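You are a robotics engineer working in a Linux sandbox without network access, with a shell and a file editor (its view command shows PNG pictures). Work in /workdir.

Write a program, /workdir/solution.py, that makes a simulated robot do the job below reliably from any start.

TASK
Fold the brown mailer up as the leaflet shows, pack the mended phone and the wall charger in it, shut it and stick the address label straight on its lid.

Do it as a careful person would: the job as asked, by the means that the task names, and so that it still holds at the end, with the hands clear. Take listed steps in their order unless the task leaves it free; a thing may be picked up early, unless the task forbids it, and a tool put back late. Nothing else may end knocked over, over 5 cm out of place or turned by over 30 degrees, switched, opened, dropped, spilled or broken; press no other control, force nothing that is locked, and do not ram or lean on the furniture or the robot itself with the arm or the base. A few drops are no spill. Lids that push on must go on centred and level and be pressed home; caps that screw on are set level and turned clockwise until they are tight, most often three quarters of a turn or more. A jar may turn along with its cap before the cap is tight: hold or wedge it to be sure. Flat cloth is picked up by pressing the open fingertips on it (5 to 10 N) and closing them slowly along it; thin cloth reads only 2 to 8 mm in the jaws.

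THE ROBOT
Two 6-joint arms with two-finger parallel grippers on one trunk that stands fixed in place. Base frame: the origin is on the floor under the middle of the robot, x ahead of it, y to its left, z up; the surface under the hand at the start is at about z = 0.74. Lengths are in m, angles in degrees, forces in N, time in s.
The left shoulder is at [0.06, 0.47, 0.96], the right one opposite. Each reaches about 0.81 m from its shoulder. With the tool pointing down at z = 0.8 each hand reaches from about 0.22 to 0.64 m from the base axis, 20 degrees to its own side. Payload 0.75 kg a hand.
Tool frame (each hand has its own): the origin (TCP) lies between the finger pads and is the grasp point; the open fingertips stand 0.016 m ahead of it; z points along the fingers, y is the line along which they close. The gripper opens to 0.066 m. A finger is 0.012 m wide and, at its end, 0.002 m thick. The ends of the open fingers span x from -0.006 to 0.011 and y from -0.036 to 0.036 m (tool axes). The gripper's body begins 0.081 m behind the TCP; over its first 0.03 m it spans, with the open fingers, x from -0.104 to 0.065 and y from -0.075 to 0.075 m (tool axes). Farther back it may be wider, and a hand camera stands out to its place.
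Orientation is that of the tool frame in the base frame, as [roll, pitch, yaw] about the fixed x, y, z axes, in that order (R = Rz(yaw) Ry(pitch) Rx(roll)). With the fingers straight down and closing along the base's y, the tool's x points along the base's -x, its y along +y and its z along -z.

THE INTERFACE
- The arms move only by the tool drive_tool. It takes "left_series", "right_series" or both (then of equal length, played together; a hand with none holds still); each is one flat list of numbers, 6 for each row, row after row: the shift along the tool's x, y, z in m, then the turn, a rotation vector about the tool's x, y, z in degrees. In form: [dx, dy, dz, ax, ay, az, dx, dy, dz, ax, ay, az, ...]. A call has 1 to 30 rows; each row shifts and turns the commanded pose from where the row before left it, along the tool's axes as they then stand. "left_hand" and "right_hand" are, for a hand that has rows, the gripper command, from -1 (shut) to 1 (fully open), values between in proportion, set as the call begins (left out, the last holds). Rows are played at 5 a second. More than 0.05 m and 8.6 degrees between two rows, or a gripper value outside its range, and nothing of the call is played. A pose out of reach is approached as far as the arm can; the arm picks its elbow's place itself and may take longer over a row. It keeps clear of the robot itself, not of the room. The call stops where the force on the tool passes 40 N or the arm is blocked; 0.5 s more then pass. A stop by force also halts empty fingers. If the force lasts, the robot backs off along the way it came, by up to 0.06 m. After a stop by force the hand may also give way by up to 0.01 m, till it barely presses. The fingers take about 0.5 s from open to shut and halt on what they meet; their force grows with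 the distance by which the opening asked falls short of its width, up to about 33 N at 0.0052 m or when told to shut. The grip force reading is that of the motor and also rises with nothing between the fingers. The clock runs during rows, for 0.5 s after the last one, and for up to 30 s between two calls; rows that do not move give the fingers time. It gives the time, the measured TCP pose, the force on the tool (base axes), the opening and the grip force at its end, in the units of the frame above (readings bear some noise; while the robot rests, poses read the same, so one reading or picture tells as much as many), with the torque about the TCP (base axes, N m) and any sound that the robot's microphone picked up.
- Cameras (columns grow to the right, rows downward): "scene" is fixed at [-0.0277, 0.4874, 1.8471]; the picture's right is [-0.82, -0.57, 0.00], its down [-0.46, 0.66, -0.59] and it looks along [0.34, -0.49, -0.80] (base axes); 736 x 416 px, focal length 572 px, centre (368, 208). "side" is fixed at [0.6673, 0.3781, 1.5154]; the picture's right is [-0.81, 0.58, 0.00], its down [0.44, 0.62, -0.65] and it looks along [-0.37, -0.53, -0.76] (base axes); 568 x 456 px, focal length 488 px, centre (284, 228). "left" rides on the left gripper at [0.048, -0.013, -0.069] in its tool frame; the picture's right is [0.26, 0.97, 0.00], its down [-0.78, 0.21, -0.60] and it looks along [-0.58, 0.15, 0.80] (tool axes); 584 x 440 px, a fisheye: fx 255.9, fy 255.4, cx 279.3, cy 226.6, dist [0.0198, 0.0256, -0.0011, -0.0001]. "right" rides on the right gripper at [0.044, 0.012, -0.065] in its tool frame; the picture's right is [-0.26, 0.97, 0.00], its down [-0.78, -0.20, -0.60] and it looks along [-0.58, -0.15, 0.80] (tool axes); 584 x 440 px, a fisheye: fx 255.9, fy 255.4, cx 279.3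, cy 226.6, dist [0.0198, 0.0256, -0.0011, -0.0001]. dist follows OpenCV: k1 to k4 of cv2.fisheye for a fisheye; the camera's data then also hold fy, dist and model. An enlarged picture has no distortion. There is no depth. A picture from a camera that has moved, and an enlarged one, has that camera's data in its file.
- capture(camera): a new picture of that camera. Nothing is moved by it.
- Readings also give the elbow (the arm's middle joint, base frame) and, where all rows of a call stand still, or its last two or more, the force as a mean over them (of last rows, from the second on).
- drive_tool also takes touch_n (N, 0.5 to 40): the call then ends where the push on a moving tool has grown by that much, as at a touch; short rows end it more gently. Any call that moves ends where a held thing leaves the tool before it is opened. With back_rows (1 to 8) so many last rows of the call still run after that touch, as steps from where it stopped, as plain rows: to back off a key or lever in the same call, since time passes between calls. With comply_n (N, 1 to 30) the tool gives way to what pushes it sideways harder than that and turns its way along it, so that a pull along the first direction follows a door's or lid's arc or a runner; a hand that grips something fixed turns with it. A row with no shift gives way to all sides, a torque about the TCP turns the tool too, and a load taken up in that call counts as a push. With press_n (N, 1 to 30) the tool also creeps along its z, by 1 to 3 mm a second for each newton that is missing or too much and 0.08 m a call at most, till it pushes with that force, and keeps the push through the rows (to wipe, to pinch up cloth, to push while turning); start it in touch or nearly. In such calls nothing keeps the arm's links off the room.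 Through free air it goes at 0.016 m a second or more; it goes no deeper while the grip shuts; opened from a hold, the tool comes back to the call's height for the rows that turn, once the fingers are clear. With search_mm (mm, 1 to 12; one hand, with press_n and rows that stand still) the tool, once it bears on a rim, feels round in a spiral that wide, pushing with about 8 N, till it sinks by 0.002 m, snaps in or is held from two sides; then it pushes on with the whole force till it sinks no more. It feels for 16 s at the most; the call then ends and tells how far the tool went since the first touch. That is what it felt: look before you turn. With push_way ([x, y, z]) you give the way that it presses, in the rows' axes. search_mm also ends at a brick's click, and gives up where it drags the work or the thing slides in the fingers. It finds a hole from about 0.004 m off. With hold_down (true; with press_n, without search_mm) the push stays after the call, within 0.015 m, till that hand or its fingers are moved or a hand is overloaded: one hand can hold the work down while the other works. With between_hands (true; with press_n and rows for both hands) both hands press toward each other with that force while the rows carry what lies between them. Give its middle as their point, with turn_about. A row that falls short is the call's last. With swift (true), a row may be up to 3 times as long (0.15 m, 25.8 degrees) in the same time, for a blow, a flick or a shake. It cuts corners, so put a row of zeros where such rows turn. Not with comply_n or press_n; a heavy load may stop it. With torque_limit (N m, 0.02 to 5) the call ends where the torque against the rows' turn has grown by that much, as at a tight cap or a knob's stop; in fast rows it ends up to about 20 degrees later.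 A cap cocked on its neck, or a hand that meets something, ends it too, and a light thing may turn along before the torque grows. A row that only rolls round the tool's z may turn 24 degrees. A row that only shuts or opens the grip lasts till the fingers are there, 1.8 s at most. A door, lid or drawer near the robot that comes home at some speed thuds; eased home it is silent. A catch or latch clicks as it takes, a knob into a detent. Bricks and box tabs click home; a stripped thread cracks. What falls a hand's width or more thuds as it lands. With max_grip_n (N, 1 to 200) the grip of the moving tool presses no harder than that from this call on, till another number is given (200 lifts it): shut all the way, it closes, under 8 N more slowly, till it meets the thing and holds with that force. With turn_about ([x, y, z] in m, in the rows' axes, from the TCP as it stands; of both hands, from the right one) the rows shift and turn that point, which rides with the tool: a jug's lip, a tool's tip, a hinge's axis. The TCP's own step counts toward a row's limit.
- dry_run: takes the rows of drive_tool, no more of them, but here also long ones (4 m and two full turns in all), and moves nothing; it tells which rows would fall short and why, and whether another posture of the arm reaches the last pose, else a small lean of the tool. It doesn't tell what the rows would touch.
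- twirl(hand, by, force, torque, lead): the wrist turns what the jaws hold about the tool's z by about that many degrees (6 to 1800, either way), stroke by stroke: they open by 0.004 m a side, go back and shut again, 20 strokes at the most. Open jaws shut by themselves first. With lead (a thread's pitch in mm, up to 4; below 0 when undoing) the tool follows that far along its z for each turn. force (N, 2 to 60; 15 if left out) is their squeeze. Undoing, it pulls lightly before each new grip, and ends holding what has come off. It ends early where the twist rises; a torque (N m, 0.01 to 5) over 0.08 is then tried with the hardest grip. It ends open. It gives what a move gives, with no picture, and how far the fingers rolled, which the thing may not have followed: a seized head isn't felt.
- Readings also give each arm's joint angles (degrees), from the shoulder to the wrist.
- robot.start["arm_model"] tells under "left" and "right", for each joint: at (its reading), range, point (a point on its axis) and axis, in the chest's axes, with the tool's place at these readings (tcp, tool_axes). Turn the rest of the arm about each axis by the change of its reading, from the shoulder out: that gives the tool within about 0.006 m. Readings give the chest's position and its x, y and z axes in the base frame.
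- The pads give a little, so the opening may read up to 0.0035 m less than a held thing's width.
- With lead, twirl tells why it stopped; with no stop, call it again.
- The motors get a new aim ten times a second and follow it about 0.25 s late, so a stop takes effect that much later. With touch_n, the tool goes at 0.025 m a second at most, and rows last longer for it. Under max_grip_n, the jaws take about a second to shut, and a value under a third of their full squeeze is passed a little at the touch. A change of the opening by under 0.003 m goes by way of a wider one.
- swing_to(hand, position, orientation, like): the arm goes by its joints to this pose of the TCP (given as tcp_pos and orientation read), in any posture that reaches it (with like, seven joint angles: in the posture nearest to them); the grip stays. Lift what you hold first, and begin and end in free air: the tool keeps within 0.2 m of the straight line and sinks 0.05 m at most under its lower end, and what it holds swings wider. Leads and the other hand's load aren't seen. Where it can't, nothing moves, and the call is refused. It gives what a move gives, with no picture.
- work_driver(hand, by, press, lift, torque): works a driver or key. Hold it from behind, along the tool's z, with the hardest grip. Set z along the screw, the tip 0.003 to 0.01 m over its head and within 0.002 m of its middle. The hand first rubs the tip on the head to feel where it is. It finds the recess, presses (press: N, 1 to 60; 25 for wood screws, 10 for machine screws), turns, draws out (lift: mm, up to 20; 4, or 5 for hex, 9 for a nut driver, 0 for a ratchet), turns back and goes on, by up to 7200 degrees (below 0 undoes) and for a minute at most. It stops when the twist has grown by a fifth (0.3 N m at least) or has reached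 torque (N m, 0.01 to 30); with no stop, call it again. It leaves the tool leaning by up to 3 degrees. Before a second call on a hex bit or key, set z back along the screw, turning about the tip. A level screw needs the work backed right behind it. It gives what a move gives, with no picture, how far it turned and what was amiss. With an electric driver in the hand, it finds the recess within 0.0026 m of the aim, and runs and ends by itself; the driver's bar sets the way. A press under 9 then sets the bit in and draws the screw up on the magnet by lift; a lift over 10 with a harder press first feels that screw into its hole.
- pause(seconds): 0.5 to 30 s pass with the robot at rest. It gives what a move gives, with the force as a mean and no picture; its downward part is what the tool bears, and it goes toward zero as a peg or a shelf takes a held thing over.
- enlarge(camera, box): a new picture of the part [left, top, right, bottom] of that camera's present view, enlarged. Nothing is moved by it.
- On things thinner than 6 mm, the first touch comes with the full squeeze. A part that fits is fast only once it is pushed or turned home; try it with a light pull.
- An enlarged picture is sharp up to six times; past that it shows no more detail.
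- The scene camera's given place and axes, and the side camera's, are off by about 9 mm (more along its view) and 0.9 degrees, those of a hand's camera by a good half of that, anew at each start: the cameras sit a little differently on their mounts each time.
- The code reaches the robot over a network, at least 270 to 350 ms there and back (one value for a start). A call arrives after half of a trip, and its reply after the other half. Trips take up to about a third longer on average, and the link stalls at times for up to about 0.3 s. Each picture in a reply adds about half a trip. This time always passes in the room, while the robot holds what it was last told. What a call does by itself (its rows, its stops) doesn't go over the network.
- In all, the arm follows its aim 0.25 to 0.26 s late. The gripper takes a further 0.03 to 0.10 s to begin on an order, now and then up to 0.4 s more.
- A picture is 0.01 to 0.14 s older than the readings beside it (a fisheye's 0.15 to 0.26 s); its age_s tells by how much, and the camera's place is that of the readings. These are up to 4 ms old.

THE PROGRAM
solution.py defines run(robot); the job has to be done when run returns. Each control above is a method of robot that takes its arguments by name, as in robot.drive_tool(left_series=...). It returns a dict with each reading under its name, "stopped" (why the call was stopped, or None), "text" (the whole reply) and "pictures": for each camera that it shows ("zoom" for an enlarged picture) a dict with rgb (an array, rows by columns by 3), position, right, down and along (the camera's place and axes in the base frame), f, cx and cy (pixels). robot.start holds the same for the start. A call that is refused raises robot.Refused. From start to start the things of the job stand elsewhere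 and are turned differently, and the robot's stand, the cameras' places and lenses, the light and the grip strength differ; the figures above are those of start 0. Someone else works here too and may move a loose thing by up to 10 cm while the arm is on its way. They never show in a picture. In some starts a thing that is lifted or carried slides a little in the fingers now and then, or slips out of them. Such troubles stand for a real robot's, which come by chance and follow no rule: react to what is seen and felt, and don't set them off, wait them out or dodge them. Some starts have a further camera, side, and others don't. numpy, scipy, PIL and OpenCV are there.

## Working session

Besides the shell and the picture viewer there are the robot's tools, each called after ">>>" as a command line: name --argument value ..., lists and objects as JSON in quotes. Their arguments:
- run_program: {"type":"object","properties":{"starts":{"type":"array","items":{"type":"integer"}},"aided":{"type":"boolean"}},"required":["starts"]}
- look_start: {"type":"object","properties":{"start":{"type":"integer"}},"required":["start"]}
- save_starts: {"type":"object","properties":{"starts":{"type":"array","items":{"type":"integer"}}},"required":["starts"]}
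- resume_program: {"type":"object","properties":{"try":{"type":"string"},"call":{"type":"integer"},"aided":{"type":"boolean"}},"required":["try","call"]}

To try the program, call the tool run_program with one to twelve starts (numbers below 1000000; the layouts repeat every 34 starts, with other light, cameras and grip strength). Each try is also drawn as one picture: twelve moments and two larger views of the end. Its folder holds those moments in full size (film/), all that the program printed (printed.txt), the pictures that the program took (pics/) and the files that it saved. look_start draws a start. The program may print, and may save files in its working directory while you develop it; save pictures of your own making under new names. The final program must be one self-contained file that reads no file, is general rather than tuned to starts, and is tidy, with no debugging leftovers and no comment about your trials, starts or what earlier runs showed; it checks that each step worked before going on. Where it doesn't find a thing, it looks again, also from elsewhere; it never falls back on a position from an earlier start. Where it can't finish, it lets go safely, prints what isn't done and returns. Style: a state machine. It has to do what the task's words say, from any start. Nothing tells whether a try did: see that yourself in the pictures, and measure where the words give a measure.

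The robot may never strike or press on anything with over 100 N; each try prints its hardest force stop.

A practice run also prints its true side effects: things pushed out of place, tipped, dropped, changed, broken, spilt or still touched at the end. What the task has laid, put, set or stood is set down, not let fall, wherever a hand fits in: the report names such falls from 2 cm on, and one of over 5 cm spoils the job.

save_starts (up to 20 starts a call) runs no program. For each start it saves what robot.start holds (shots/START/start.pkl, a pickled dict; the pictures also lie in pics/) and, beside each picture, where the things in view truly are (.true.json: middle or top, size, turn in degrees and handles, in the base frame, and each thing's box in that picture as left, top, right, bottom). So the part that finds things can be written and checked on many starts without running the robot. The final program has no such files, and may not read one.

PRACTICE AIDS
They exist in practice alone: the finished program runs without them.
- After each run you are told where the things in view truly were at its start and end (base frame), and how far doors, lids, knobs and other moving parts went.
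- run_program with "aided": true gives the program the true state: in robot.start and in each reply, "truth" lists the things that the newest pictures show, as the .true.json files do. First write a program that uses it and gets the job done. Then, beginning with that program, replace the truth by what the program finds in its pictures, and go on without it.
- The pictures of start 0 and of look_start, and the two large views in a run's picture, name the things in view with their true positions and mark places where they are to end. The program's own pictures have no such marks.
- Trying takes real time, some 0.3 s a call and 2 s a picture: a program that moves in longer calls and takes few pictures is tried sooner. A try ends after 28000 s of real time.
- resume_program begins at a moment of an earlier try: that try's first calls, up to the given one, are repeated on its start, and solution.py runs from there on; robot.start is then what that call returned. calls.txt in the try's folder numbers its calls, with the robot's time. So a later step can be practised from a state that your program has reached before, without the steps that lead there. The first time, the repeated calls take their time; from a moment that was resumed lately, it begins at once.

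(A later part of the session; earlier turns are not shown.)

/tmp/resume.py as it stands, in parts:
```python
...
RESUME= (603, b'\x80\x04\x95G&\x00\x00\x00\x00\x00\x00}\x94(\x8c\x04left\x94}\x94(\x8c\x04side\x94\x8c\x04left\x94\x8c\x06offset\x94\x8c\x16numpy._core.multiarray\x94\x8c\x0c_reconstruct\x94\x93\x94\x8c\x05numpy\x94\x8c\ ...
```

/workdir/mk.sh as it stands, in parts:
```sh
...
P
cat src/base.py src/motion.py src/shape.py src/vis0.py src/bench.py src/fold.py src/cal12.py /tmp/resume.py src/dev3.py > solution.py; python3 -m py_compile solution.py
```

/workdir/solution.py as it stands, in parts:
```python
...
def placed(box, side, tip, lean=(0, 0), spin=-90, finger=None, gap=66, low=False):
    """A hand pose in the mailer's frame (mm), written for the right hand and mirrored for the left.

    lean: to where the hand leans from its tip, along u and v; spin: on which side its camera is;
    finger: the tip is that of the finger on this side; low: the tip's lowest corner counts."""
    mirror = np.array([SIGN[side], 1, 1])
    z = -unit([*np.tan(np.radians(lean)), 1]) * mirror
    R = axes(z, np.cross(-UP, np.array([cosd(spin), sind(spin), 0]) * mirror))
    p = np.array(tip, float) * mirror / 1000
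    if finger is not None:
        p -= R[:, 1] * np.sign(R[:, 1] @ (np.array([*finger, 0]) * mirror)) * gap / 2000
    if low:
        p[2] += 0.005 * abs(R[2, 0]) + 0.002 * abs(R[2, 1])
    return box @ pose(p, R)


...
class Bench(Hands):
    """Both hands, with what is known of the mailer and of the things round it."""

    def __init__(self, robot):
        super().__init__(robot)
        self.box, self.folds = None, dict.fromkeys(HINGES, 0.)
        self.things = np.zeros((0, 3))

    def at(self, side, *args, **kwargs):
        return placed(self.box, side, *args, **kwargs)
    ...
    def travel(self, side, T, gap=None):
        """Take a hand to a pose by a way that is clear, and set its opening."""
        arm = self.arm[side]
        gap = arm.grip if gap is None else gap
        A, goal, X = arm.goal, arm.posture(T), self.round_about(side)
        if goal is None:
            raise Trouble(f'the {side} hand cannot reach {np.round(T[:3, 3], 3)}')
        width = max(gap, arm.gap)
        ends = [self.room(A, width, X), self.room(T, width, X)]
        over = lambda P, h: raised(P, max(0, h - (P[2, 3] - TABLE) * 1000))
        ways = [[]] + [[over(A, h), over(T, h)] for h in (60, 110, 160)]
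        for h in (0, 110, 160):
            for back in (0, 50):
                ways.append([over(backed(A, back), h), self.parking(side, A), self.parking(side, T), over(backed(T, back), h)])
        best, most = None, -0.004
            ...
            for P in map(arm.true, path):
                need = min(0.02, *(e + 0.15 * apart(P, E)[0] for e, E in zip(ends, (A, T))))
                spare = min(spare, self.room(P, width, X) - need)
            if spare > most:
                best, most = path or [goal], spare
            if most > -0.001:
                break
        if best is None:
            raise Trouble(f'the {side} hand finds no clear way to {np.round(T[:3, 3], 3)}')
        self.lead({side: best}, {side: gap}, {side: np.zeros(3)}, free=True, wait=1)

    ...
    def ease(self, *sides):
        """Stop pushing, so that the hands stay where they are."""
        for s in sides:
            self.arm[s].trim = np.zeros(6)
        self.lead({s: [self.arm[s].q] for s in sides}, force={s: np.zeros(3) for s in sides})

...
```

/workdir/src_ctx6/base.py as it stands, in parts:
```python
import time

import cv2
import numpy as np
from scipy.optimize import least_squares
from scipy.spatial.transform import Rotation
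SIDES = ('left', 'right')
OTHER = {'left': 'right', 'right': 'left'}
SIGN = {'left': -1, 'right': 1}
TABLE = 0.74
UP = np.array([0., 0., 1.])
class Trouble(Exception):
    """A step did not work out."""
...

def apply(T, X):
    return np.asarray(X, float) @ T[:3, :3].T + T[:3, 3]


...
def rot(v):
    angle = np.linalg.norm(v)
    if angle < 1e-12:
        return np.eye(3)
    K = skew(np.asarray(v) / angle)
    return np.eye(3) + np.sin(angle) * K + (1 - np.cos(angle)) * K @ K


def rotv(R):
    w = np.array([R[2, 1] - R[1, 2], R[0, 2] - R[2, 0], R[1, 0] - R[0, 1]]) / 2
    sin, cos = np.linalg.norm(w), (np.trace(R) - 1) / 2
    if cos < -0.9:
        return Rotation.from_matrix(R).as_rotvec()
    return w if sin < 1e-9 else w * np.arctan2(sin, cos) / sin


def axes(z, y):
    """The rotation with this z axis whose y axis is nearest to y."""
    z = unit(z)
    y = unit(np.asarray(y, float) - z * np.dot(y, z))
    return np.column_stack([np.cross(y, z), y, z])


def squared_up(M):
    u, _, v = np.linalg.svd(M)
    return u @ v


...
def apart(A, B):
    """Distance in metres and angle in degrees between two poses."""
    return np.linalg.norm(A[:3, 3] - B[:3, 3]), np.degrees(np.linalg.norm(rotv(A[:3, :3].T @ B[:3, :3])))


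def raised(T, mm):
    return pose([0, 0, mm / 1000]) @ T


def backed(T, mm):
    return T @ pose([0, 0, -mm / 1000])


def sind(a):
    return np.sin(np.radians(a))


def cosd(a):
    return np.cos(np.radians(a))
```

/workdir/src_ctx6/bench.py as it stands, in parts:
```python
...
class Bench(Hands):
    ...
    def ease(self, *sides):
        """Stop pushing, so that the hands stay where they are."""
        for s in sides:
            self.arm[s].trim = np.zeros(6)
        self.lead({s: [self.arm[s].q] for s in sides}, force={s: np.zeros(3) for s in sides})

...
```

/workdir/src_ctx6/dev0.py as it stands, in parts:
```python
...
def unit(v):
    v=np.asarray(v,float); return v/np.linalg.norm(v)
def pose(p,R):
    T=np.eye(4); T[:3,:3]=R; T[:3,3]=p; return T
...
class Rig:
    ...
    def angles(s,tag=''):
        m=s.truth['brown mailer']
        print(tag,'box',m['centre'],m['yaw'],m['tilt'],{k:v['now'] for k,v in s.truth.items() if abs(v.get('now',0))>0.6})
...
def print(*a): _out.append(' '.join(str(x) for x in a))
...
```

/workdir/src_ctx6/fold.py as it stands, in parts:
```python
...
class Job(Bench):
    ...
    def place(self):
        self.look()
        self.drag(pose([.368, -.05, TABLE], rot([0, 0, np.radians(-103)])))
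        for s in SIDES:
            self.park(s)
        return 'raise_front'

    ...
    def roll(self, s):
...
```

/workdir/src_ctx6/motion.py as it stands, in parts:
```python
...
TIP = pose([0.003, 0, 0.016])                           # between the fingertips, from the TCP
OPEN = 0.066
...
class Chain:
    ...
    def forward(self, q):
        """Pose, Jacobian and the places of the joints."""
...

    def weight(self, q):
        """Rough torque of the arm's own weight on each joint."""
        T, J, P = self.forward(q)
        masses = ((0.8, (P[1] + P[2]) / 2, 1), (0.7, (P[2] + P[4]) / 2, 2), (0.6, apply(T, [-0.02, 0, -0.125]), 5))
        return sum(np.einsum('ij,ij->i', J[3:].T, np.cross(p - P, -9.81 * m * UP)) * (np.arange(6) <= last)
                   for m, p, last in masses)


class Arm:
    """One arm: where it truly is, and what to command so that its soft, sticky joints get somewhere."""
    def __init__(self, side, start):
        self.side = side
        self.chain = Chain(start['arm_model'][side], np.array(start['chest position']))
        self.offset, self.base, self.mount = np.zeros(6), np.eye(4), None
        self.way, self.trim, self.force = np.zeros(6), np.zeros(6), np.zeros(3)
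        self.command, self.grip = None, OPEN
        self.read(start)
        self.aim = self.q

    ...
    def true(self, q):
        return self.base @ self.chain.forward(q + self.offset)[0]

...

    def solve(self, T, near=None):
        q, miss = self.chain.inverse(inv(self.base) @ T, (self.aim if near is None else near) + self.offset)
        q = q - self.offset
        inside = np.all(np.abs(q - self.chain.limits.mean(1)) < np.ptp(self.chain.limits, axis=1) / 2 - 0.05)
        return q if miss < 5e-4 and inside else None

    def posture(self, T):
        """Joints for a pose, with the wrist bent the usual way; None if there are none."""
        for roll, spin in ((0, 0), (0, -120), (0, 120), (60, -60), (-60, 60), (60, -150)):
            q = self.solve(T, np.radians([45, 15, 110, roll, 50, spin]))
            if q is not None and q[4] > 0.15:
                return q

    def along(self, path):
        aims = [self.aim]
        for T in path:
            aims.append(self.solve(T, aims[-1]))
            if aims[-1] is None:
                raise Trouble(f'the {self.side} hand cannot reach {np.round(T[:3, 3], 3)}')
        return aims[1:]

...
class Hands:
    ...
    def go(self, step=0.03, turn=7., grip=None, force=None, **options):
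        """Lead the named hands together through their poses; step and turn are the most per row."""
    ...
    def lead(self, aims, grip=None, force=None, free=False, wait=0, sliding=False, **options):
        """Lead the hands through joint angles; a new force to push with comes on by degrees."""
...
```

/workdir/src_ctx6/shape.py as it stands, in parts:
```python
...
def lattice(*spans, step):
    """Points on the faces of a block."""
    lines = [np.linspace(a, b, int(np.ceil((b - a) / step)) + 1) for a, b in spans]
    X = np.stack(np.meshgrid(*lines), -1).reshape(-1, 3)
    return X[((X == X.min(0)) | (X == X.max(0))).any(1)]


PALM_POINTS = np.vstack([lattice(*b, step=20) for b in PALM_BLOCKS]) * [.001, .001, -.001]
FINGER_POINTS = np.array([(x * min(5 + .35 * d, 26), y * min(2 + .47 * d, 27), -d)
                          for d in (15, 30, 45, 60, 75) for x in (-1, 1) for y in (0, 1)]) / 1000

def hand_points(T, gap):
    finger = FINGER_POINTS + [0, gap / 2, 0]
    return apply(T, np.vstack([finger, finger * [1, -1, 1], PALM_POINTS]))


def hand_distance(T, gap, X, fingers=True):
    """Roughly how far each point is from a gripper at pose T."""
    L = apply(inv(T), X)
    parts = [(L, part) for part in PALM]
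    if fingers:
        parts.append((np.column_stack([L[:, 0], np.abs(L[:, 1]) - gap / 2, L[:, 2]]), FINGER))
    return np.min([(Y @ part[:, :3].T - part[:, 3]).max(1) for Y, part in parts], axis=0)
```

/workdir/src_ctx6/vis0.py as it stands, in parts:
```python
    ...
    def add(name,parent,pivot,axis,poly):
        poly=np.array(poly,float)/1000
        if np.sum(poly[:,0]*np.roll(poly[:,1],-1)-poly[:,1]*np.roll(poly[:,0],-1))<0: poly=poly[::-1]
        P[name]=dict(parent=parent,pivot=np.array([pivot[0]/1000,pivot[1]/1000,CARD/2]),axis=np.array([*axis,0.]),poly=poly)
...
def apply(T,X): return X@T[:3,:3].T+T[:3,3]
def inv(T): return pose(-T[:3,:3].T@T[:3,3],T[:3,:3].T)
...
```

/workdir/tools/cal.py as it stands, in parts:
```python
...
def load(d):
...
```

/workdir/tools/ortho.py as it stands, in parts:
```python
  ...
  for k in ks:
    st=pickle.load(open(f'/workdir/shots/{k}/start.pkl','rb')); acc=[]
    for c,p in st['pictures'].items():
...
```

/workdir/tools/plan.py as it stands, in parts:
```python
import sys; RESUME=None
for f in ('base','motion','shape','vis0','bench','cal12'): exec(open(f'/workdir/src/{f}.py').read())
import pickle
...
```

View /workdir/view/a.png

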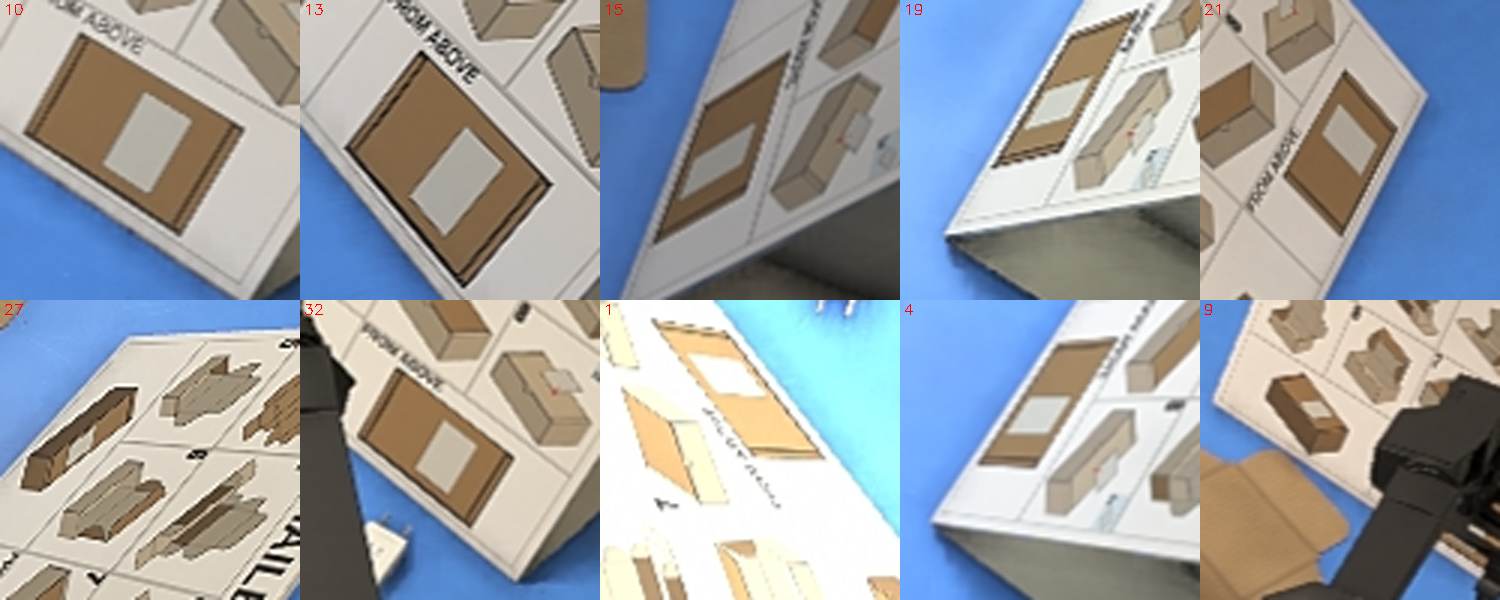

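```bash
cd /workdir
python3 - <<'E'
import pickle
S=[pickle.load(open(f'shots/{k}/start.pkl','rb')) for k in range(34)]
print({(c,tuple(p.keys()),p['rgb'].shape) for s in S for c,p in s['pictures'].items()})
import numpy as np
np.set_printoptions(precision=2,suppress=True,linewidth=170)
for h in ('left','right'):
    v=np.array([[*s[h+'_tcp_pos'],*s[h+'_joint angles']] for s in S]); print(v.min(0),v.max(0))
L=pickle.load(open('runs/070_start12/log.pkl','rb'))
print([ (k,v) for e in L if len(e)>2 and e[2]=='enlarge' for k,v in e[1]['pictures']['zoom'].items() if k!='rgb'][:9],[e[1]['pictures']['zoom']['rgb'].shape for e in L if len(e)>2 and e[2]=='enlarge'][0], [list(e[1]) for e in L if len(e)>2 and e[2]=='enlarge'][0])
E
cat > src/card.py <<'E'

# ---------------------------------------------------------------- the mailer
# Its frame lies under the middle of its floor: u to the right, v to the back, z up.

CARD = 0.0026
Panel = namedtuple('Panel', 'parent pivot axis outline')


def panel(parent, pivot, axis, outline):
    outline = np.array(outline) / 1000
    if cv2.contourArea(np.float32(outline), True) < 0:
        outline = outline[::-1]
    return Panel(parent, np.array([*np.divide(pivot, 1000), CARD / 2]), np.array([*axis, 0.]), outline)


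def cut_blank():
    """The panels as they lie flat (mm), each with the crease that joins it to its parent."""
    whole = lambda half: half + [(-u, v) for u, v in half[::-1]]
    panels = {
        'floor': panel(None, (0, 0), (1, 0), whole([(88.3, -51.5), (88.3, 51.5)])),
        'front': panel('floor', (0, -51.5), (-1, 0), whole(
            [(0.01, -100.3), (5.1, -101.7), (8.8, -105.4), (10.2, -110.4), (85, -110.4), (85, -51.5)])),
        'back': panel('floor', (0, 51.5), (1, 0), whole([(85, 51.5), (85, 110.6)])),
        'lid': panel('back', (0, 110.6), (1, 0), whole([(77, 110.6), (77, 210.2)])),
        'tuck': panel('lid', (0, 210.2), (1, 0), whole(
            [(72.1, 210.2), (72.1, 240.7), (70.5, 249), (65.7, 256.3), (58.5, 261), (50, 262.7)]))}
    ear = [(85, 107.8), (107.7, 106.7), (131.5, 92.7), (131.5, 59.2), (127.3, 55), (85, 54.5)]
    flaps = (
        ('outer', 'floor', 88.3, [(88.3, -51.5), (93, -52.8), (147.3, -52.8), (147.3, 52.8), (93, 52.8), (88.3, 51.5)]),
        ('top', '{} outer', 147.3, [(147.3, -48.6), (154.1, -48.6), (154.1, 48.6), (147.3, 48.6)]),
        ('inner', '{} top', 154.1, [(154.1, -48.6), (209.6, -45.5), (209.6, -9.1), (212.6, -7), (212.6, 7), (209.6, 9.1),
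                                    (209.6, 45.5), (154.1, 48.6)]),
        ('front ear', 'front', 85, [(u, -v) for u, v in ear]),
        ('back ear', 'back', 85, ear),
        ('wing', 'lid', 77, [(77, 203.3), (126.3, 186.2), (126.3, 155), (115, 136.7), (101.5, 122.7), (91.5, 117), (77, 113.7)]))
    for side, sign in SIGN.items():
        for name, parent, crease, outline in flaps:
            panels[f'{side} {name}'] = panel(parent.format(side), (sign * crease, 0), (0, -sign), [(sign * u, v) for u, v in outline])
    return panels


PANELS = cut_blank()
NAMES = list(PANELS)
CREASES = NAMES[1:]
SLOTS = [np.array([(s * 78.8, -10.9), (s * 78.8, 10.9), (s * 83.4, 10.9), (s * 83.4, -10.9)][::s]) / 1000 for s in (-1, 1)]


def carries(crease, name):
    return name is not None and (name == crease or carries(crease, PANELS[name].parent))


def panel_poses(folds):
    """Where each panel is, in the mailer's frame, when the creases are folded by these angles."""
    poses = {'floor': np.eye(4)}
    for name in CREASES:
        p = PANELS[name]
        R = rot(p.axis * np.radians(folds.get(name, 0.)))
        poses[name] = poses[p.parent] @ pose(p.pivot - R @ p.pivot, R)
    return poses


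def along_outline(outline, step):
    """Points along a polygon, and the outward direction at each."""
    points, outward = [], []
    for a, b in zip(outline, np.roll(outline, -1, 0)):
        n = int(round(np.linalg.norm(b - a) / step))
        points += [a + (b - a) * (k + 0.5) / n for k in range(n)]
        outward += [unit(b - a)[::-1] * [1, -1]] * n
    return np.array(points), np.array(outward)


def rim_samples():
    """Points round all panels: the panel, the place, the outward direction and the crease (0 at a cut edge)."""
    rows = []
    for k, (name, own) in enumerate(PANELS.items()):
        joins = [c for c in CREASES if name in (c, PANELS[c].parent)]
        for outline in [own.outline] + SLOTS * (name == 'floor'):
            for xy, out in zip(*along_outline(outline, 0.005)):
                on = [c for c in joins if abs((xy - PANELS[c].pivot[:2]) @ PANELS[c].axis[1::-1]) < 1e-4]
                rows.append([k, *xy, 0, *out, 0, NAMES.index(on[0]) if on else 0])
    rows = np.array(rows)
    return rows[:, 0].astype(int), rows[:, 1:4], rows[:, 4:7], rows[:, 7].astype(int)


RIM_PANEL, RIM, RIM_OUT, RIM_CREASE = rim_samples()
CARRIES = np.array([[carries(c, name) for c in CREASES] for name in NAMES])


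def inside(outline, xy):
    a, b, x, y = outline.T, np.roll(outline, -1, 0).T, xy[:, :1], xy[:, 1:2]
    return (((a[1] > y) != (b[1] > y)) & (x < a[0] + (y - a[1]) * (b[0] - a[0]) / (b[1] - a[1] + 1e-12))).sum(1) % 2 == 1


def panel_fill(name):
    outline = PANELS[name].outline
    grid = np.stack(np.meshgrid(*[np.arange(a + 0.006, b, 0.012) for a, b in zip(outline.min(0), outline.max(0))]), -1).reshape(-1, 2)
    xy = np.vstack([grid[inside(outline, grid)], RIM[RIM_PANEL == NAMES.index(name), :2][::2]])
    return np.column_stack([xy, np.full(len(xy), CARD / 2)])


FILL = {name: panel_fill(name) for name in NAMES}


def card_points(box, folds):
    return np.vstack([apply(box @ T, FILL[name]) for name, T in panel_poses(folds).items()])


def edges_in_view(folds, eye):
    """The edges that an eye sees: points, outward directions, directions along them and their panels."""
    frames = np.array(list(panel_poses(folds).values()))
    eyes = np.einsum('kji,kj->ki', frames[:, :3, :3], eye - frames[:, :3, 3])
    faces = CARD * (eyes[:, 2] > CARD / 2)
    R = frames[RIM_PANEL, :3, :3]
    X = np.einsum('nij,nj->ni', R, RIM + faces[RIM_PANEL, None] * UP) + frames[RIM_PANEL, :3, 3]
    far = np.linalg.norm(eye - X, axis=1)
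    bent = np.array([True] + [abs(folds.get(c, 0)) > 25 for c in CREASES])
    seen = (np.abs(eyes[RIM_PANEL, 2]) > 0.12 * far) & bent[RIM_CREASE]
    for k, name in enumerate(NAMES):
        L = apply(inv(frames[k]), X)
        t = (faces[k] - L[:, 2]) / (eyes[k, 2] - L[:, 2] + 1e-12)
        behind = np.flatnonzero(seen & (RIM_PANEL != k) & (t * far > 0.001) & (t < 1))
        seen[behind[inside(PANELS[name].outline, L[behind] + t[behind, None] * (eyes[k] - L[behind]))]] = False
    out = np.einsum('nij,nj->ni', R[seen], RIM_OUT[seen])
    return X[seen], out, np.cross(out, R[seen, :, 2]), RIM_PANEL[seen]
E
```

```text
{('side', ('position', 'right', 'down', 'along', 'f', 'cx', 'cy', 'age_s', 'rgb'), (456, 568, 3)), ('scene', ('position', 'right', 'down', 'along', 'f', 'cx', 'cy', 'age_s', 'rgb'), (416, 736, 3)), ('left', ('position', 'right', 'down', 'along', 'f', 'cx', 'cy', 'fy', 'dist', 'model', 'age_s', 'rgb'), (440, 584, 3)), ('right', ('position', 'right', 'down', 'along', 'f', 'cx', 'cy', 'fy', 'dist', 'model', 'age_s', 'rgb'), (440, 584, 3))}
[ 0.27 -0.02  0.97 29.8   4.1   0.   16.   -0.1  77.7  29.6 ] [  0.39   0.28   1.07  65.    48.9    0.    94.     0.1  116.6   64.7 ]
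[  0.28  -0.4    0.97  12.9  -12.6    0.    54.1   -0.1   74.    12.8 ] [  0.43  -0.06   1.08  60.7   31.2    0.   108.7    0.2   96.    60.3 ]
[('position', array([ 0.77, -0.4 ,  1.59])), ('right', array([0.58, 0.81, 0.  ])), ('down', array([ 0.69, -0.5 , -0.53])), ('along', array([-0.43,  0.31, -0.85])), ('f', 2915.2), ('cx', 63.8), ('cy', 295.0), ('age_s', 0.065), ('position', array([ 0.77, -0.4 ,  1.59]))] (456, 568, 3) ['stopped', 'text', '6.38 times; it has an f, cx and cy of its own', 'truth', 'pictures']
```

```bash
cd /workdir; python3 - <<'E'
s=open('src/base.py').read()
s=s.replace("import time\n\nimport cv2\nimport numpy as np\n","from collections import namedtuple\n\nimport cv2\nimport numpy as np\nfrom scipy import ndimage\n")
s=s.replace('''def apply(T, X):''','''def on_table(x, y, yaw, z=0.):
    return pose([x, y, TABLE + z], rot([0, 0, np.radians(yaw)]))


def where(T):
    """x, y and yaw of a pose on the table."""
    return np.array([T[0, 3], T[1, 3], np.degrees(np.arctan2(T[1, 0], T[0, 0]))])


def apply(T, X):''')
s=s.replace('''def axes(z, y):''','''def nudge(x):
    """The pose for a small shift and turn."""
    return pose(x[:3], rot(x[3:]))


def axes(z, y):''')
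s=s.replace('''def sind(a):''','''def grid(*lines):
    return np.stack(np.meshgrid(*lines, indexing='ij'), -1).reshape(-1, len(lines))


def sind(a):''')
open('src/base.py','w').write(s)
s=open('src/card.py').read()
s=s.replace('''    grid = np.stack(np.meshgrid(*[np.arange(a + 0.006, b, 0.012) for a, b in zip(outline.min(0), outline.max(0))]), -1).reshape(-1, 2)
    xy = np.vstack([grid[inside(outline, grid)], RIM''','''    xy = grid(*[np.arange(a + 0.006, b, 0.012) for a, b in zip(outline.min(0), outline.max(0))])
    xy = np.vstack([xy[inside(outline, xy)], RIM''')
open('src/card.py','w').write(s)
s=open('src/shape.py').read()
s=s.replace('''    lines = [np.linspace(a, b, int(np.ceil((b - a) / step)) + 1) for a, b in spans]
    X = np.stack(np.meshgrid(*lines), -1).reshape(-1, 3)
''','''    X = grid(*[np.linspace(a, b, int(np.ceil((b - a) / step)) + 1) for a, b in spans])
''')
open('src/shape.py','w').write(s)
s=open('src/motion.py').read()
s=s.replace('''    def weight(self, q):''','''    def postures(self, T):
        """Joints for many poses at once, with the elbow up and the wrist bent the usual way; NaN out of reach."""
        shoulder, elbow, wrist = self.points[[1, 2, 4]]
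        upper, fore = np.linalg.norm(elbow - shoulder), np.linalg.norm(wrist - elbow)
        reach = np.vstack([wrist, (T @ inv(self.end) @ [*wrist, 1])[:, :3]]) - shoulder
        r = np.linalg.norm(reach, axis=1)
        opposite = lambda a, b, c: np.arccos(np.clip((a * a + b * b - c * c) / (2 * a * b), -1, 1))
        swing = np.arctan2(reach[:, 1], reach[:, 0]) * self.axes[0, 2]
        d = np.column_stack([swing, -np.arcsin(reach[:, 2] / r) - opposite(upper, r, fore), -opposite(upper, fore, r)])
        d = d[1:] - d[0]
        arm = Rotation.from_rotvec(d[:, :1] * self.axes[0]) * Rotation.from_rotvec((d[:, 1:2] + d[:, 2:]) * self.axes[1])
        frame = axes(np.cross(self.axes[3], self.axes[4]), self.axes[4])
        straight = rot(-self.q0[4] * self.axes[4])
        hand = frame.T @ arm.inv().as_matrix() @ T[:, :3, :3] @ (straight @ self.end[:3, :3]).T @ frame
        roll, spin = np.arctan2(hand[:, 1, 0], -hand[:, 2, 0]), np.arctan2(hand[:, 0, 1], hand[:, 0, 2])
        spin = spin * np.sign(straight @ self.axes[5] @ self.axes[3])
        q = self.q0 + np.column_stack([d, roll, np.arccos(np.clip(hand[:, 0, 0], -1, 1)) - self.q0[4], spin])
        q = (q + np.pi) % (2 * np.pi) - np.pi
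        return np.where(r[1:, None] < upper + fore, q, np.nan)

    def weight(self, q):''')
s=s.replace('''        for roll, spin in ((0, 0), (0, -120), (0, 120), (60, -60), (-60, 60), (60, -150)):
            q = self.solve(T, np.radians([45, 15, 110, roll, 50, spin]))
            if q is not None and q[4] > 0.15:
                return q
''','''        q = self.chain.postures((inv(self.base) @ T)[None])[0] - self.offset
        return self.solve(T, q) if q[4] > 0.12 else None
''')
s=s.replace('''    def along(self, path):''','''    def ease(self, T):
        """For many poses, how many degrees the joints stay from their limits and from a straight wrist."""
        q = self.chain.postures(inv(self.base) @ T) - self.offset
        low, high = self.chain.limits.T
        return np.nan_to_num(np.degrees(np.minimum(q - low, high - q).min(1).clip(max=q[:, 4] - 0.1)), nan=-90)

    def along(self, path):''')
open('src/motion.py','w').write(s)
E
cat > src/eyes.py <<'E'

# ---------------------------------------------------------------- pictures

def camera_pose(data):
    return pose(data['position'], squared_up(np.column_stack([data['right'], data['down'], data['along']])))


class Picture:
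    """A picture, the pose of its camera, and where in it card, bare table and the robot are."""

    def __init__(self, data, T, balls):
        self.T, self.balls = T, balls
        self.f, self.centre = np.array([data['f'], data.get('fy', data['f'])]), np.array([data['cx'], data['cy']]) - 0.5
        self.dist = np.array(data['dist']) if data.get('model') == 'fisheye' else None
        self.rgb = cv2.GaussianBlur(data['rgb'].astype(np.float32), (0, 0), 0.8)
        red, blue = self.rgb[..., 0], self.rgb[..., 2]
        self.warmth = (red - blue) / (red + blue + 20)
        self.kind = np.float32((self.warmth > 0.13) & (red > 40)) - ((self.warmth < -0.2) & (blue > 55))
        self.mask_robot()

    def mask_robot(self):
        self.clear = np.ones(self.rgb.shape[:2], np.float32)
        C = apply(inv(self.T), self.balls[:, :3])
        far = np.linalg.norm(C, axis=1)
        shown = (C[:, 2] > 0.3 * far) & (far > 2.5 * self.balls[:, 3])
        size = self.balls[:, 3] * self.f[0] / (far if self.dist is not None else np.maximum(C[:, 2], 0.01))
        for px, r in zip(self.pixels(self.balls[shown, :3]), size[shown]):
            cv2.circle(self.clear, (int(px[0]), int(px[1])), int(r) + 1, 0, -1)
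        if self.dist is not None:
            rows, columns = np.indices(self.clear.shape)
            self.clear[np.hypot(columns - self.centre[0], rows - self.centre[1]) > 1.06 * self.f[0]] = 0

    def pixels(self, X):
        C = (X - self.T[:3, 3]) @ self.T[:3, :3]
        if self.dist is None:
            return C[..., :2] / np.maximum(C[..., 2:], 1e-3) * self.f + self.centre
        r = np.linalg.norm(C[..., :2], axis=-1, keepdims=True) + 1e-9
        angle = np.minimum(np.arctan2(r, C[..., 2:]), 1.6)
        return C[..., :2] / r * angle * np.polyval([*self.dist[::-1], 1], angle ** 2) * self.f + self.centre

    def read(self, image, px):
        """An image's values at these pixels; zero outside it."""
        flat = np.float32(px).reshape(-1, 2)
        padded = np.vstack([flat, np.zeros((1000 - len(flat) % 1000, 2), np.float32)]).reshape(-1, 1000, 2)
        values = cv2.remap(image, padded, None, cv2.INTER_LINEAR)
        return values.reshape(-1, *image.shape[2:])[:len(flat)].reshape(px.shape[:-1] + image.shape[2:])

    def at(self, image, X):
        px = self.pixels(X)
        return (self.read(image, px).T * self.read(self.clear, px).T).T


MAP_X, MAP_Y = np.arange(0.06, 0.9, 0.004), np.arange(-0.64, 0.64, 0.004)


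def from_above(pictures, images, height):
    """The images of all pictures as a map of the plane at this height, and how many show each place."""
    X = grid(MAP_X, MAP_Y, [TABLE + height])
    total = sum(p.at(image, X) for p, image in zip(pictures, images))
    count = sum(p.at(p.clear, X) for p in pictures)
    return (np.float32(v).reshape(len(MAP_X), len(MAP_Y)) for v in (total / np.maximum(count, 1), count))


def best_match(layers, yaws):
    """Where on the maps their templates (points with weights) fit best: the score and the pose."""
    best = (-np.inf, None)
    for yaw in yaws:
        score = 0
        for chart, points, weights in layers:
            cells = np.round(points[:, :2] @ rot([0, 0, np.radians(yaw)])[:2, :2].T / 0.004).astype(int)
            half = np.abs(cells).max()
            kernel = np.zeros((2 * half + 1,) * 2, np.float32)
            np.add.at(kernel, tuple((cells + half).T), weights)
            score = score + cv2.filter2D(chart, -1, kernel, borderType=cv2.BORDER_CONSTANT)
        i, j = np.unravel_index(score.argmax(), score.shape)
        if score[i, j] > best[0]:
            best = (score[i, j], on_table(MAP_X[i], MAP_Y[j], yaw))
    return best


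def find_blank(pictures):
    """Roughly where the flat blank lies: card within its outline, table round it."""
    chart, _ = from_above(pictures, [p.kind for p in pictures], CARD)
    card = card_points(np.eye(4), {})
    ring = (RIM + 0.016 * RIM_OUT)[RIM_CREASE == 0]
    ring = ring[~np.any([inside(p.outline, ring) for p in PANELS.values()], axis=0)]
    layers = [(chart, card, 0.5 / len(card)), (chart, ring, -0.5 / len(ring))]
    yaw = where(best_match(layers, range(-180, 180, 6))[1])[2]
    return best_match(layers, yaw + np.arange(-4, 5))
E
cat > tools/env.py <<'E'
import sys,pickle,glob,json,time; RESUME=None
import os
for f in ('base','motion','shape','card','eyes','bench','sight','plan','job'):
    if os.path.exists(f'/workdir/src/{f}.py'): exec(compile(open(f'/workdir/src/{f}.py').read(),f,'exec'))
np.set_printoptions(precision=3,suppress=True,linewidth=170)
def things(k):
    out={}
    for f in glob.glob(f'/workdir/shots/{k%34}/pics/*.true.json'):
        for t in json.load(open(f))['things']: out[t['name']]=t
    return out
def start(k): return pickle.load(open(f'/workdir/shots/{k}/start.pkl','rb'))
def sheet(ims,cols,w,path='/workdir/view/a.png'):
    ims=[np.ascontiguousarray(np.clip(i,0,255).astype(np.uint8)) for i in ims]; ims=[cv2.cvtColor(i,cv2.COLOR_GRAY2RGB) if i.ndim==2 else i for i in ims]
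    ims=[cv2.resize(i,(w,int(w*i.shape[0]/i.shape[1])),interpolation=cv2.INTER_AREA) for i in ims]; h=max(i.shape[0] for i in ims)
    ims=[np.pad(i,((0,h-i.shape[0]),(0,0),(0,0))) for i in ims]; ims+=[ims[0]*0]*(-len(ims)%cols)
    cv2.imwrite(path,np.vstack([np.hstack(ims[i:i+cols]) for i in range(0,len(ims),cols)])[...,::-1])
def tag(im,t): im=np.ascontiguousarray(np.clip(im,0,255).astype(np.uint8)); cv2.putText(im,str(t),(3,18),0,.6,(255,255,0),2); return im
E
python3 - <<'E'
exec(open('/workdir/tools/env.py').read())
st=start(12); rng=np.random.default_rng(0)
for s in SIDES:
    a=Arm(s,st); Q=np.radians(rng.uniform([-20,-30,30,-150,10,-170],[90,65,170,150,110,170],(300,6)))
    T=np.array([a.chain.forward(q)[0] for q in Q]); t=time.time(); q=a.chain.postures(T); print(time.time()-t, np.nanpercentile(np.degrees(np.abs(q-Q)),[50,90],axis=0))
err=[];ims=[]
for k in range(34):
    st=start(k); P=[Picture(p,camera_pose(p),np.zeros((0,4))) for c,p in st['pictures'].items()]
    t=time.time(); m=things(k)['brown mailer']; tr=np.array([*m['centre'][:2],m['yaw']])
    o=[]
    for PP in (P,[p for p,c in zip(P,st['pictures']) if c!='side']):
        sc,B=find_blank(PP); o+=[sc,*((where(B)-tr)*[1000,1000,1])]
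    err.append(o)
np.set_printoptions(precision=2); err=np.array(err); print(err.min(0),err.max(0),time.time()-t)
E
```

```text
0.002286672592163086 [[0.008 0.005 0.009 0.011 0.01  0.012]
 [0.025 0.015 0.022 0.039 0.027 0.039]]
0.001542806625366211 [[0.011 0.005 0.008 0.01  0.007 0.011]
 [0.033 0.019 0.024 0.043 0.019 0.036]]
[  0.47 -10.   -12.    -2.     0.49 -14.   -17.    -3.  ] [ 0.76 20.   12.    2.    0.81 20.   16.    5.  ] 4.331252813339233
```

```bash
cd /workdir; cat >> src/eyes.py <<'E'


def match_edges(picture, box, folds, reach):
    """For the mailer's edges in view: the points, their normals in the picture, where the picture has them, and their panels."""
    X, out, along, panels = edges_in_view(folds, apply(inv(box), picture.T[:3, 3]))
    px, outward, ahead = (picture.pixels(apply(box, X + 1e-4 * d)) for d in (0, out, along))
    normal = (ahead - px)[:, ::-1] * [1, -1]
    normal *= (np.sign(np.sum(normal * (outward - px), 1)) / (np.linalg.norm(normal, axis=1) + 1e-12))[:, None]
    steps = np.arange(-reach - 5, reach + 6)
    line = px[:, None] + steps[:, None] * normal[:, None]
    red, warmth, clear = (picture.read(image, line) for image in (picture.rgb[..., 0], picture.warmth, picture.clear))
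    drop = (red[:, 4:-6] - red[:, 6:-4]) / (red[:, 3:-7] + 25)
    card = np.clip(np.minimum(warmth[:, 2:-8], warmth[:, :-10]) / 0.08 - 1, 0, 1) * (red[:, 2:-8] > 45)
    score = np.minimum(drop * card, 0.2) * (drop * card > 0.05) * (np.minimum(clear[:, :-10], clear[:, 10:]) > 0.99)
    score *= (drop >= np.roll(drop, 1, 1)) & (drop >= np.roll(drop, -1, 1))
    score[:, [0, -1]] = 0
    found = np.flatnonzero(score.any(1))
    k = (score[found] * np.exp(-0.5 * (steps[5:-5] / reach) ** 2)).argmax(1)
    a, b, c = (drop[found, k + i] for i in (-1, 0, 1))
    shift = k - reach + 0.5 * (a - c) / np.minimum(a - 2 * b + c, -1e-6)
    return apply(box, X[found]), normal[found], px[found] + shift[:, None] * normal[found], panels[found]


def edge_errors(picture, X, normal, target):
    """How many pixels each point is from its edge, and how that changes as the point moves."""
    px = picture.pixels(X)
    slope = np.column_stack([np.sum((picture.pixels(X + 1e-5 * e) - px) * normal, 1) / 1e-5 for e in np.eye(3)])
    return np.sum((px - target) * normal, 1), slope


def turn_to_blank(picture, box):
    """Turn a picture's camera, coarsely, to where the blank's outline has card inside and table outside."""
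    X, out, _, _ = edges_in_view({}, apply(inv(box), picture.T[:3, 3]))
    width = 0.03 * np.linalg.norm(apply(box, X) - picture.T[:3, 3], axis=1)[:, None]
    sides = apply(box, np.array([X - width * out, X + width * out])[:, ::4])
    kind, start = cv2.GaussianBlur(picture.kind * picture.clear, (0, 0), 3), picture.T

    def score(turn):
        picture.T = start @ pose(R=rot(turn))
        inner, outer = picture.read(kind, picture.pixels(sides))
        return np.minimum(inner, -outer).clip(0).sum()
    span = np.arange(-9, 9.1, 1.5)
    score(max(np.radians(grid(span, span, [-5, 0, 5])), key=score))


def fit_to_blank(picture, box, reaches):
    """Move a picture's camera till the blank's edges fit. Gives the fit's weight matrix and how many points fit."""
    start, prior = picture.T, np.diag(np.repeat([0.02, 0.1], 3) ** -2.)
    for reach in reaches:
        X, normal, target, _ = match_edges(picture, box, {}, reach)
        for k in range(5):
            error, slope = edge_errors(picture, X, normal, target)
            slope = slope @ picture.T[:3, :3]
            J = -np.hstack([slope, np.cross(apply(inv(picture.T), X), slope)])
            weight = (1 + (error / max(0.5, reach / (3 + 1.5 * k))) ** 2) ** -2 / max(1, reach / 4) ** 2
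            H = J.T @ (J * weight[:, None]) + prior
            picture.T = picture.T @ nudge(-np.linalg.solve(H, J.T @ (weight * error) + prior @ deviation(start, picture.T)))
    return H, np.sum(np.abs(error) < 1)
E
python3 - <<'E'
s=open('/workdir/src/base.py').read()
s=s.replace('''def axes(z, y):''','''def deviation(A, B):
    D = inv(A) @ B
    return np.r_[D[:3, 3], rotv(D[:3, :3])]


def axes(z, y):''')
open('/workdir/src/base.py','w').write(s)
s=open('/workdir/src/motion.py').read()
s=s.replace("self.offset, self.base, self.mount = np.zeros(6), np.eye(4), None","self.offset, self.base = np.zeros(6), np.eye(4)")
s=s.replace('''    def solve(self, T, near=None):''','''    def balls(self):
        """Balls that cover the arm and its hand: centres and radii."""
        _, shoulder, elbow, _, wrist, _ = self.chain.forward(self.q + self.offset)[2]
        links = np.vstack([np.linspace(a, b, 12) for a, b in ((shoulder - 0.1 * UP, shoulder), (shoulder, elbow), (elbow, wrist))])
        hand = hand_points(self.T, self.gap)
        radii = np.repeat([0.085, 0.058, 0.042, 0.01, 0.015], [12, 12, 12, 2 * len(FINGER_POINTS), len(PALM_POINTS)])
        return np.column_stack([np.vstack([links, hand]), radii])

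    def solve(self, T, near=None):''')
open('/workdir/src/motion.py','w').write(s)
s=open('/workdir/src/shape.py').read()
s=s.replace("for d in (15, 30, 45, 60, 75)","for d in (4, 16, 28, 40, 52, 64, 76)")
s=s.replace("PALM_POINTS = np","STAND_FRONT, STAND_TOP = 0.18, 0.862     # the robot keeps its hands ahead of the one or above the other\nSTAND_BALLS = grid([0.11, 0.145], np.arange(-0.6, 0.6, 0.025), [0.828], [0.03])\nPALM_POINTS = np",1)
open('/workdir/src/shape.py','w').write(s)
E
cat > src/bench.py <<'E'

# ---------------------------------------------------------------- moving about the bench

def hand(side, tip, lean=(0, 0), spin=-90, finger=None, gap=66, low=False):
    """A hand pose in the mailer's frame (mm), written for the right hand and mirrored for the left.

    lean: to where the hand leans from its tip, along u and v; spin: on which side its camera is;
    finger: the tip is that of the finger on this side; low: the tip's lowest corner counts."""
    mirror = np.array([SIGN[side], 1, 1])
    z = -unit([*np.tan(np.radians(lean)), 1]) * mirror
    R = axes(z, np.cross(-UP, np.array([cosd(spin), sind(spin), 0]) * mirror))
    p = np.array(tip, float) * mirror / 1000
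    if finger is not None:
        p -= R[:, 1] * np.sign(R[:, 1] @ (np.array([*finger, 0]) * mirror)) * gap / 2000
    if low:
        p[2] += 0.005 * abs(R[2, 0]) + 0.002 * abs(R[2, 1])
    return pose(p, R)


def touching(side, name, spot, folds, lean, spin, off=0):
    """The pose that lays shut fingertips on the outer face of a panel of the right half, or off mm from it.

    Where the finger's flank would meet the panel's edge first, the tip stands that much farther off."""
    P = panel_poses(folds)[name]
    normal, edge = -P[:3, 2], apply(P, RIM[RIM_PANEL == NAMES.index(name)])
    tip = apply(P, [spot[0] / 1000, spot[1] / 1000, 0]) * 1000
    tip += normal * (np.abs(normal @ hand('right', tip, lean, spin)[:3, :2]) @ [5, 2])
    while hand_distance(hand('right', tip, lean, spin), 0, edge).min() < 0:
        tip += normal
    return hand(side, tip + off * normal, lean, spin)


class Bench(Hands):
    """Both hands, with what is known of the mailer and of the things round it."""

    def __init__(self, robot):
        super().__init__(robot)
        self.box, self.folds = None, dict.fromkeys(CREASES, 0.)

    def clearance(self, X):
        return np.ones(X.shape[:-1])

    def room(self, T, gap, X):
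        """The least distance of a hand from the points X, the table, the robot's stand and the things about."""
        P = hand_points(T, gap)
        stand = np.maximum(P[:, 0] - STAND_FRONT, P[:, 2] - STAND_TOP).min()
        near = X[np.abs(X - apply(T, [0, 0, -0.1])).max(1) < 0.2]
        return min(P[:, 2].min() - TABLE, stand, self.clearance(P).min(), hand_distance(T, gap, near).min(initial=1))

    def parking(self, side, like=None):
        """A pose beside the mailer from which the hand's camera sees it."""
        T = on_table(0.3, self.box[1, 3], -90) @ hand(side, [220, 0, 160], (25, 0))
        return T if like is None else pose(T[:3, 3], axes(T[:3, 2], like[:3, 1]))

    def travel(self, side, T, gap=None):
        """Take a hand to a pose by a way that is clear, and set its opening."""
        arm, other = self.arm[side], self.arm[OTHER[side]]
        gap = arm.grip if gap is None else gap
        A, goal = arm.goal, arm.posture(T)
        if goal is None:
            raise Trouble(f'the {side} hand cannot reach {np.round(T[:3, 3], 3)}')
        X = np.vstack([hand_points(other.T, other.gap), card_points(self.box, self.folds)])
        width = max(gap, arm.gap)
        ends = [self.room(A, width, X), self.room(T, width, X)]
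        over = lambda P, h: raised(P, max(0, h - (P[2, 3] - TABLE) * 1000))
        ways = [[]] + [[over(A, h), over(T, h)] for h in (60, 110, 160)]
        for h in (0, 110, 160):
            for back in (0, 50):
                ways.append([over(backed(A, back), h), self.parking(side, A), self.parking(side, T), over(backed(T, back), h)])
        best, most = None, -0.004
        for way in ways:
            stops = [arm.aim] + [arm.posture(P) for P in way] + [goal]
            if any(q is None for q in stops):
                continue
            path = []
            for a, b in zip(stops, stops[1:]):
                n = max(np.abs(b - a).max() / 0.13, apart(arm.true(a), arm.true(b))[0] / 0.03)
                path += list(np.linspace(a, b, int(np.ceil(n)) + 1)[1:])
            spare = 1
            for P in map(arm.true, path):
                need = min(0.02, *(e + 0.15 * apart(P, E)[0] for e, E in zip(ends, (A, T))))
                spare = min(spare, self.room(P, width, X) - need)
            if spare > most:
                best, most = path or [goal], spare
            if most > -0.001:
                break
        if best is None:
            raise Trouble(f'the {side} hand finds no clear way to {np.round(T[:3, 3], 3)}')
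        self.lead({side: best}, {side: gap}, {side: np.zeros(3)}, free=True, wait=1)

    def park(self, *sides):
        for side in sides:
            if apart(self.arm[side].goal, self.parking(side)) > (0.005, 0):
                self.travel(side, self.parking(side))

    def press(self, force, gap=0, **spots):
        """Set the fingertips on these spots and bear down."""
        for side, T in spots.items():
            self.travel(side, raised(T, 16), gap)
        self.go(**{s: [raised(T, h) for h in (6, 2, -1.5)] for s, T in spots.items()}, step=0.005)
        self.go(force={s: -force * UP for s in spots}, wait=1)

    def relax(self, *sides):
        """Stop pushing, so that the hands stay where they are."""
        for s in sides:
            self.arm[s].trim = np.zeros(6)
        self.lead({s: [self.arm[s].q] for s in sides}, force={s: np.zeros(3) for s in sides})

    def lift_off(self, *sides, by=25):
        self.relax(*sides)
        self.go(**{s: [raised(self.arm[s].goal, h) for h in (5, by)] for s in sides}, step=0.012)
E
cat > src/sight.py <<'E'

# ---------------------------------------------------------------- seeing

# Hand poses from which a hand's camera looks at the blank: tip (mm), lean, spin.
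VIEWS = (((260, 60, 190), (0, -15), -90), ((150, 10, 150), (45, 0), -90), ((110, 130, 160), (30, -30), -90),
         ((0, 70, 150), (40, -15), -140), ((70, 90, 150), (20, 5), 180), ((130, 60, 210), (5, -20), 185),
         ((120, 30, 150), (10, 10), -90), ((40, 30, 160), (20, -25), -20), ((110, 50, 150), (10, -5), 35),
         ((60, 40, 220), (25, -10), -60))
# How far off joints, arm base, hand camera and fixed camera may be.
ARM_DOUBT = np.r_[np.radians([1.5, 1, 1, 3, 2, 4]), [0.003] * 3, np.radians([0.4] * 3), [0.005] * 3, np.radians([0.5] * 3)]
CAMERA_DOUBT = np.r_[0.008, 0.008, 0.015, np.radians([0.9] * 3)]


class Sight(Bench):
    """Finds the true places of cameras, hands and things."""

    def __init__(self, robot):
        super().__init__(robot)
        self.cameras = robot.start['pictures']
        self.fixed = [name for name in self.cameras if name not in SIDES]
        self.nominal = {name: camera_pose(data) for name, data in self.cameras.items()}
        for side, arm in self.arm.items():
            self.nominal[side] = inv(arm.measured @ TIP) @ self.nominal[side]
        self.mount = dict(self.nominal)

    def eye(self, name, q=None):
        return self.arm[name].true(q) @ self.mount[name] if name in SIDES else self.mount[name]

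    def picture(self, name, data):
        q = self.arm[name].q if name in SIDES else None
        picture = Picture(data, self.eye(name, q), np.vstack([STAND_BALLS] + [arm.balls() for arm in self.arm.values()]))
        picture.name, picture.q = name, q
        return picture

    def capture(self, name):
        return self.picture(name, self.robot.capture(camera=name)['pictures'][name])

    def close_up(self, name, X):
        """A fixed camera's enlarged picture of these points."""
        whole = self.picture(name, self.cameras[name])
        px, size = whole.pixels(X), np.array(whole.clear.shape[::-1])
        half = size / 2 * np.clip(((np.ptp(px, axis=0) + 30) / size).max(), 0.25, 0.9)
        middle = np.clip((px.min(0) + px.max(0)) / 2, half, size - half)
        box = np.r_[middle - half, middle + half].astype(int).tolist()
        return self.picture(name, self.robot.enlarge(camera=name, box=box)['pictures']['zoom'])

    def tour(self):
        """Pictures of the blank and its surroundings from all cameras, with the hands high above the table."""
        self.park(*SIDES)
        frame = on_table(np.clip(self.box[0, 3], 0.29, 0.33), self.box[1, 3], -90)
        pictures = []
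        for side in SIDES:
            for view in VIEWS:
                T = frame @ hand(side, *view)
                if self.arm[side].ease(T[None])[0] > 4:
                    self.travel(side, T, OPEN)
                    pictures.append(self.capture(side))
            self.park(side)
            pictures.append(self.capture(side))
            for name in self.fixed:
                pictures += [self.capture(name), self.close_up(name, card_points(self.box, {}))]
        return pictures

    def adjust(self, x):
        """Take these corrections for the blank, the arms and the cameras."""
        self.box = on_table(*x[:3])
        for (side, arm), d in zip(self.arm.items(), x[3:39].reshape(2, 18) * ARM_DOUBT):
            shoulder = pose(arm.chain.points[1])
            arm.offset, arm.base = d[:6], shoulder @ nudge(d[6:12]) @ inv(shoulder)
            self.mount[side] = self.nominal[side] @ nudge(d[12:])
        for name, d in zip(self.fixed, x[39:].reshape(-1, 6) * CAMERA_DOUBT):
            self.mount[name] = self.nominal[name] @ nudge(d)

    def calibrate(self, pictures):
        """Find the corrections under which all pictures show the blank in one place. Gives the share of them that do."""
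        x = np.r_[where(self.box), np.zeros(36 + 6 * len(self.fixed))]
        self.adjust(x)
        for p in pictures:
            turn_to_blank(p, self.box)
        for reaches in ((14, 10, 7, 5, 3, 3), (7, 5, 3, 3), (4, 3, 3)):
            fits = []
            for p in pictures:
                H, count = fit_to_blank(p, self.box, reaches)
                doubt = 4 * np.linalg.inv(H) + np.diag(np.repeat([0.0003, 0.001], 3) ** 2)
                if count > 40:
                    fits.append((p, inv(self.box) @ p.T, np.linalg.inv(np.linalg.cholesky(doubt))))

            def misfits(x):
                self.adjust(x)
                return np.array([W @ deviation(self.box @ T, self.eye(p.name, p.q)) for p, T, W in fits]).reshape(-1, 6)

            def residuals(x):
                r = misfits(x)
                return np.r_[(r / (1 + np.sum(r * r, 1, keepdims=True) / 25) ** 0.4).ravel(), x[3:]]
            x = least_squares(residuals, x, x_scale=np.r_[0.003, 0.003, 0.5, np.ones(len(x) - 3)], max_nfev=25).x
            agree = np.linalg.norm(misfits(x), axis=1) < 8
            for p in pictures:
                p.T = self.eye(p.name, p.q)
        return min(sum(ok and fit[0].name == side for ok, fit in zip(agree, fits)) for side in SIDES) / len(VIEWS)
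E
cat > src/job.py <<'E'

class Job(Sight):
    def survey(self):
        self.box = find_blank([self.picture(name, data) for name, data in self.cameras.items()])[1]
        for side, arm in self.arm.items():
            self.swing(side, arm.q)
        pictures = self.tour()
        pickle.dump([(p.name,p.q,p.balls,p.data) for p in pictures],open('tour.pkl','wb'))  #dev
        return 'next'
E
cat > src/dev4.py <<'E'

import pickle
np.set_printoptions(precision=4,suppress=True,linewidth=170)
_out=[]
def print(*a): _out.append(' '.join(str(x) for x in a))
_init=Picture.__init__
def _keep(s,data,T,balls): _init(s,data,T,balls); s.data=data
Picture.__init__=_keep
def run(robot):
    job=Job(robot)
    try: job.survey()
    except Exception:
        import traceback,sys; print([(f.name,f.lineno) for f in traceback.extract_tb(sys.exc_info()[2])][1:],repr(sys.exc_info()[1])[:200])
    finally:
        pickle.dump(robot.start,open('start.pkl','wb')); open('out.txt','w').write('\n'.join(_out)+'\n')
E
cat src/base.py src/motion.py src/shape.py src/card.py src/eyes.py src/bench.py src/sight.py src/job.py src/dev4.py > solution.py
python3 - <<'E'
exec(open('/workdir/tools/env.py').read())
class R: pass
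np.set_printoptions(precision=0)
tot=[]
for k in range(34):
    R.start=start(k); g=Sight(R); m=things(k)['brown mailer']; g.box=on_table(*m['centre'][:2],m['yaw'])
    frame = on_table(np.clip(g.box[0, 3], 0.29, 0.33), g.box[1, 3], -90); row=[]
    for s in SIDES:
        T=np.array([frame@hand(s,*v) for v in VIEWS]+[g.parking(s)]); row+=list(g.arm[s].ease(T)>4)
        if k==0: P=[hand_points(t,.066) for t in T]; print(np.array([[p[:,0].max(),p[:,2].min()-TABLE] for p in P]).T*1000)
    tot.append(row)
print(np.sum(tot,0),np.array(tot).reshape(34,2,-1).sum(2).min(0))
E
```

```text
[[463. 445. 507. 454. 495. 423. 490. 388. 442. 449. 416.]
 [192. 127. 146. 132. 149. 201. 147. 152. 147. 212. 148.]]
[[463. 445. 507. 454. 495. 423. 490. 388. 442. 449. 416.]
 [192. 127. 146. 132. 149. 201. 147. 152. 147. 212. 148.]]
[34 34 34 34 34 34 34 34 34 34 34 34 34 34 34 34 34 34 34 34 34 34] [11 11]
```

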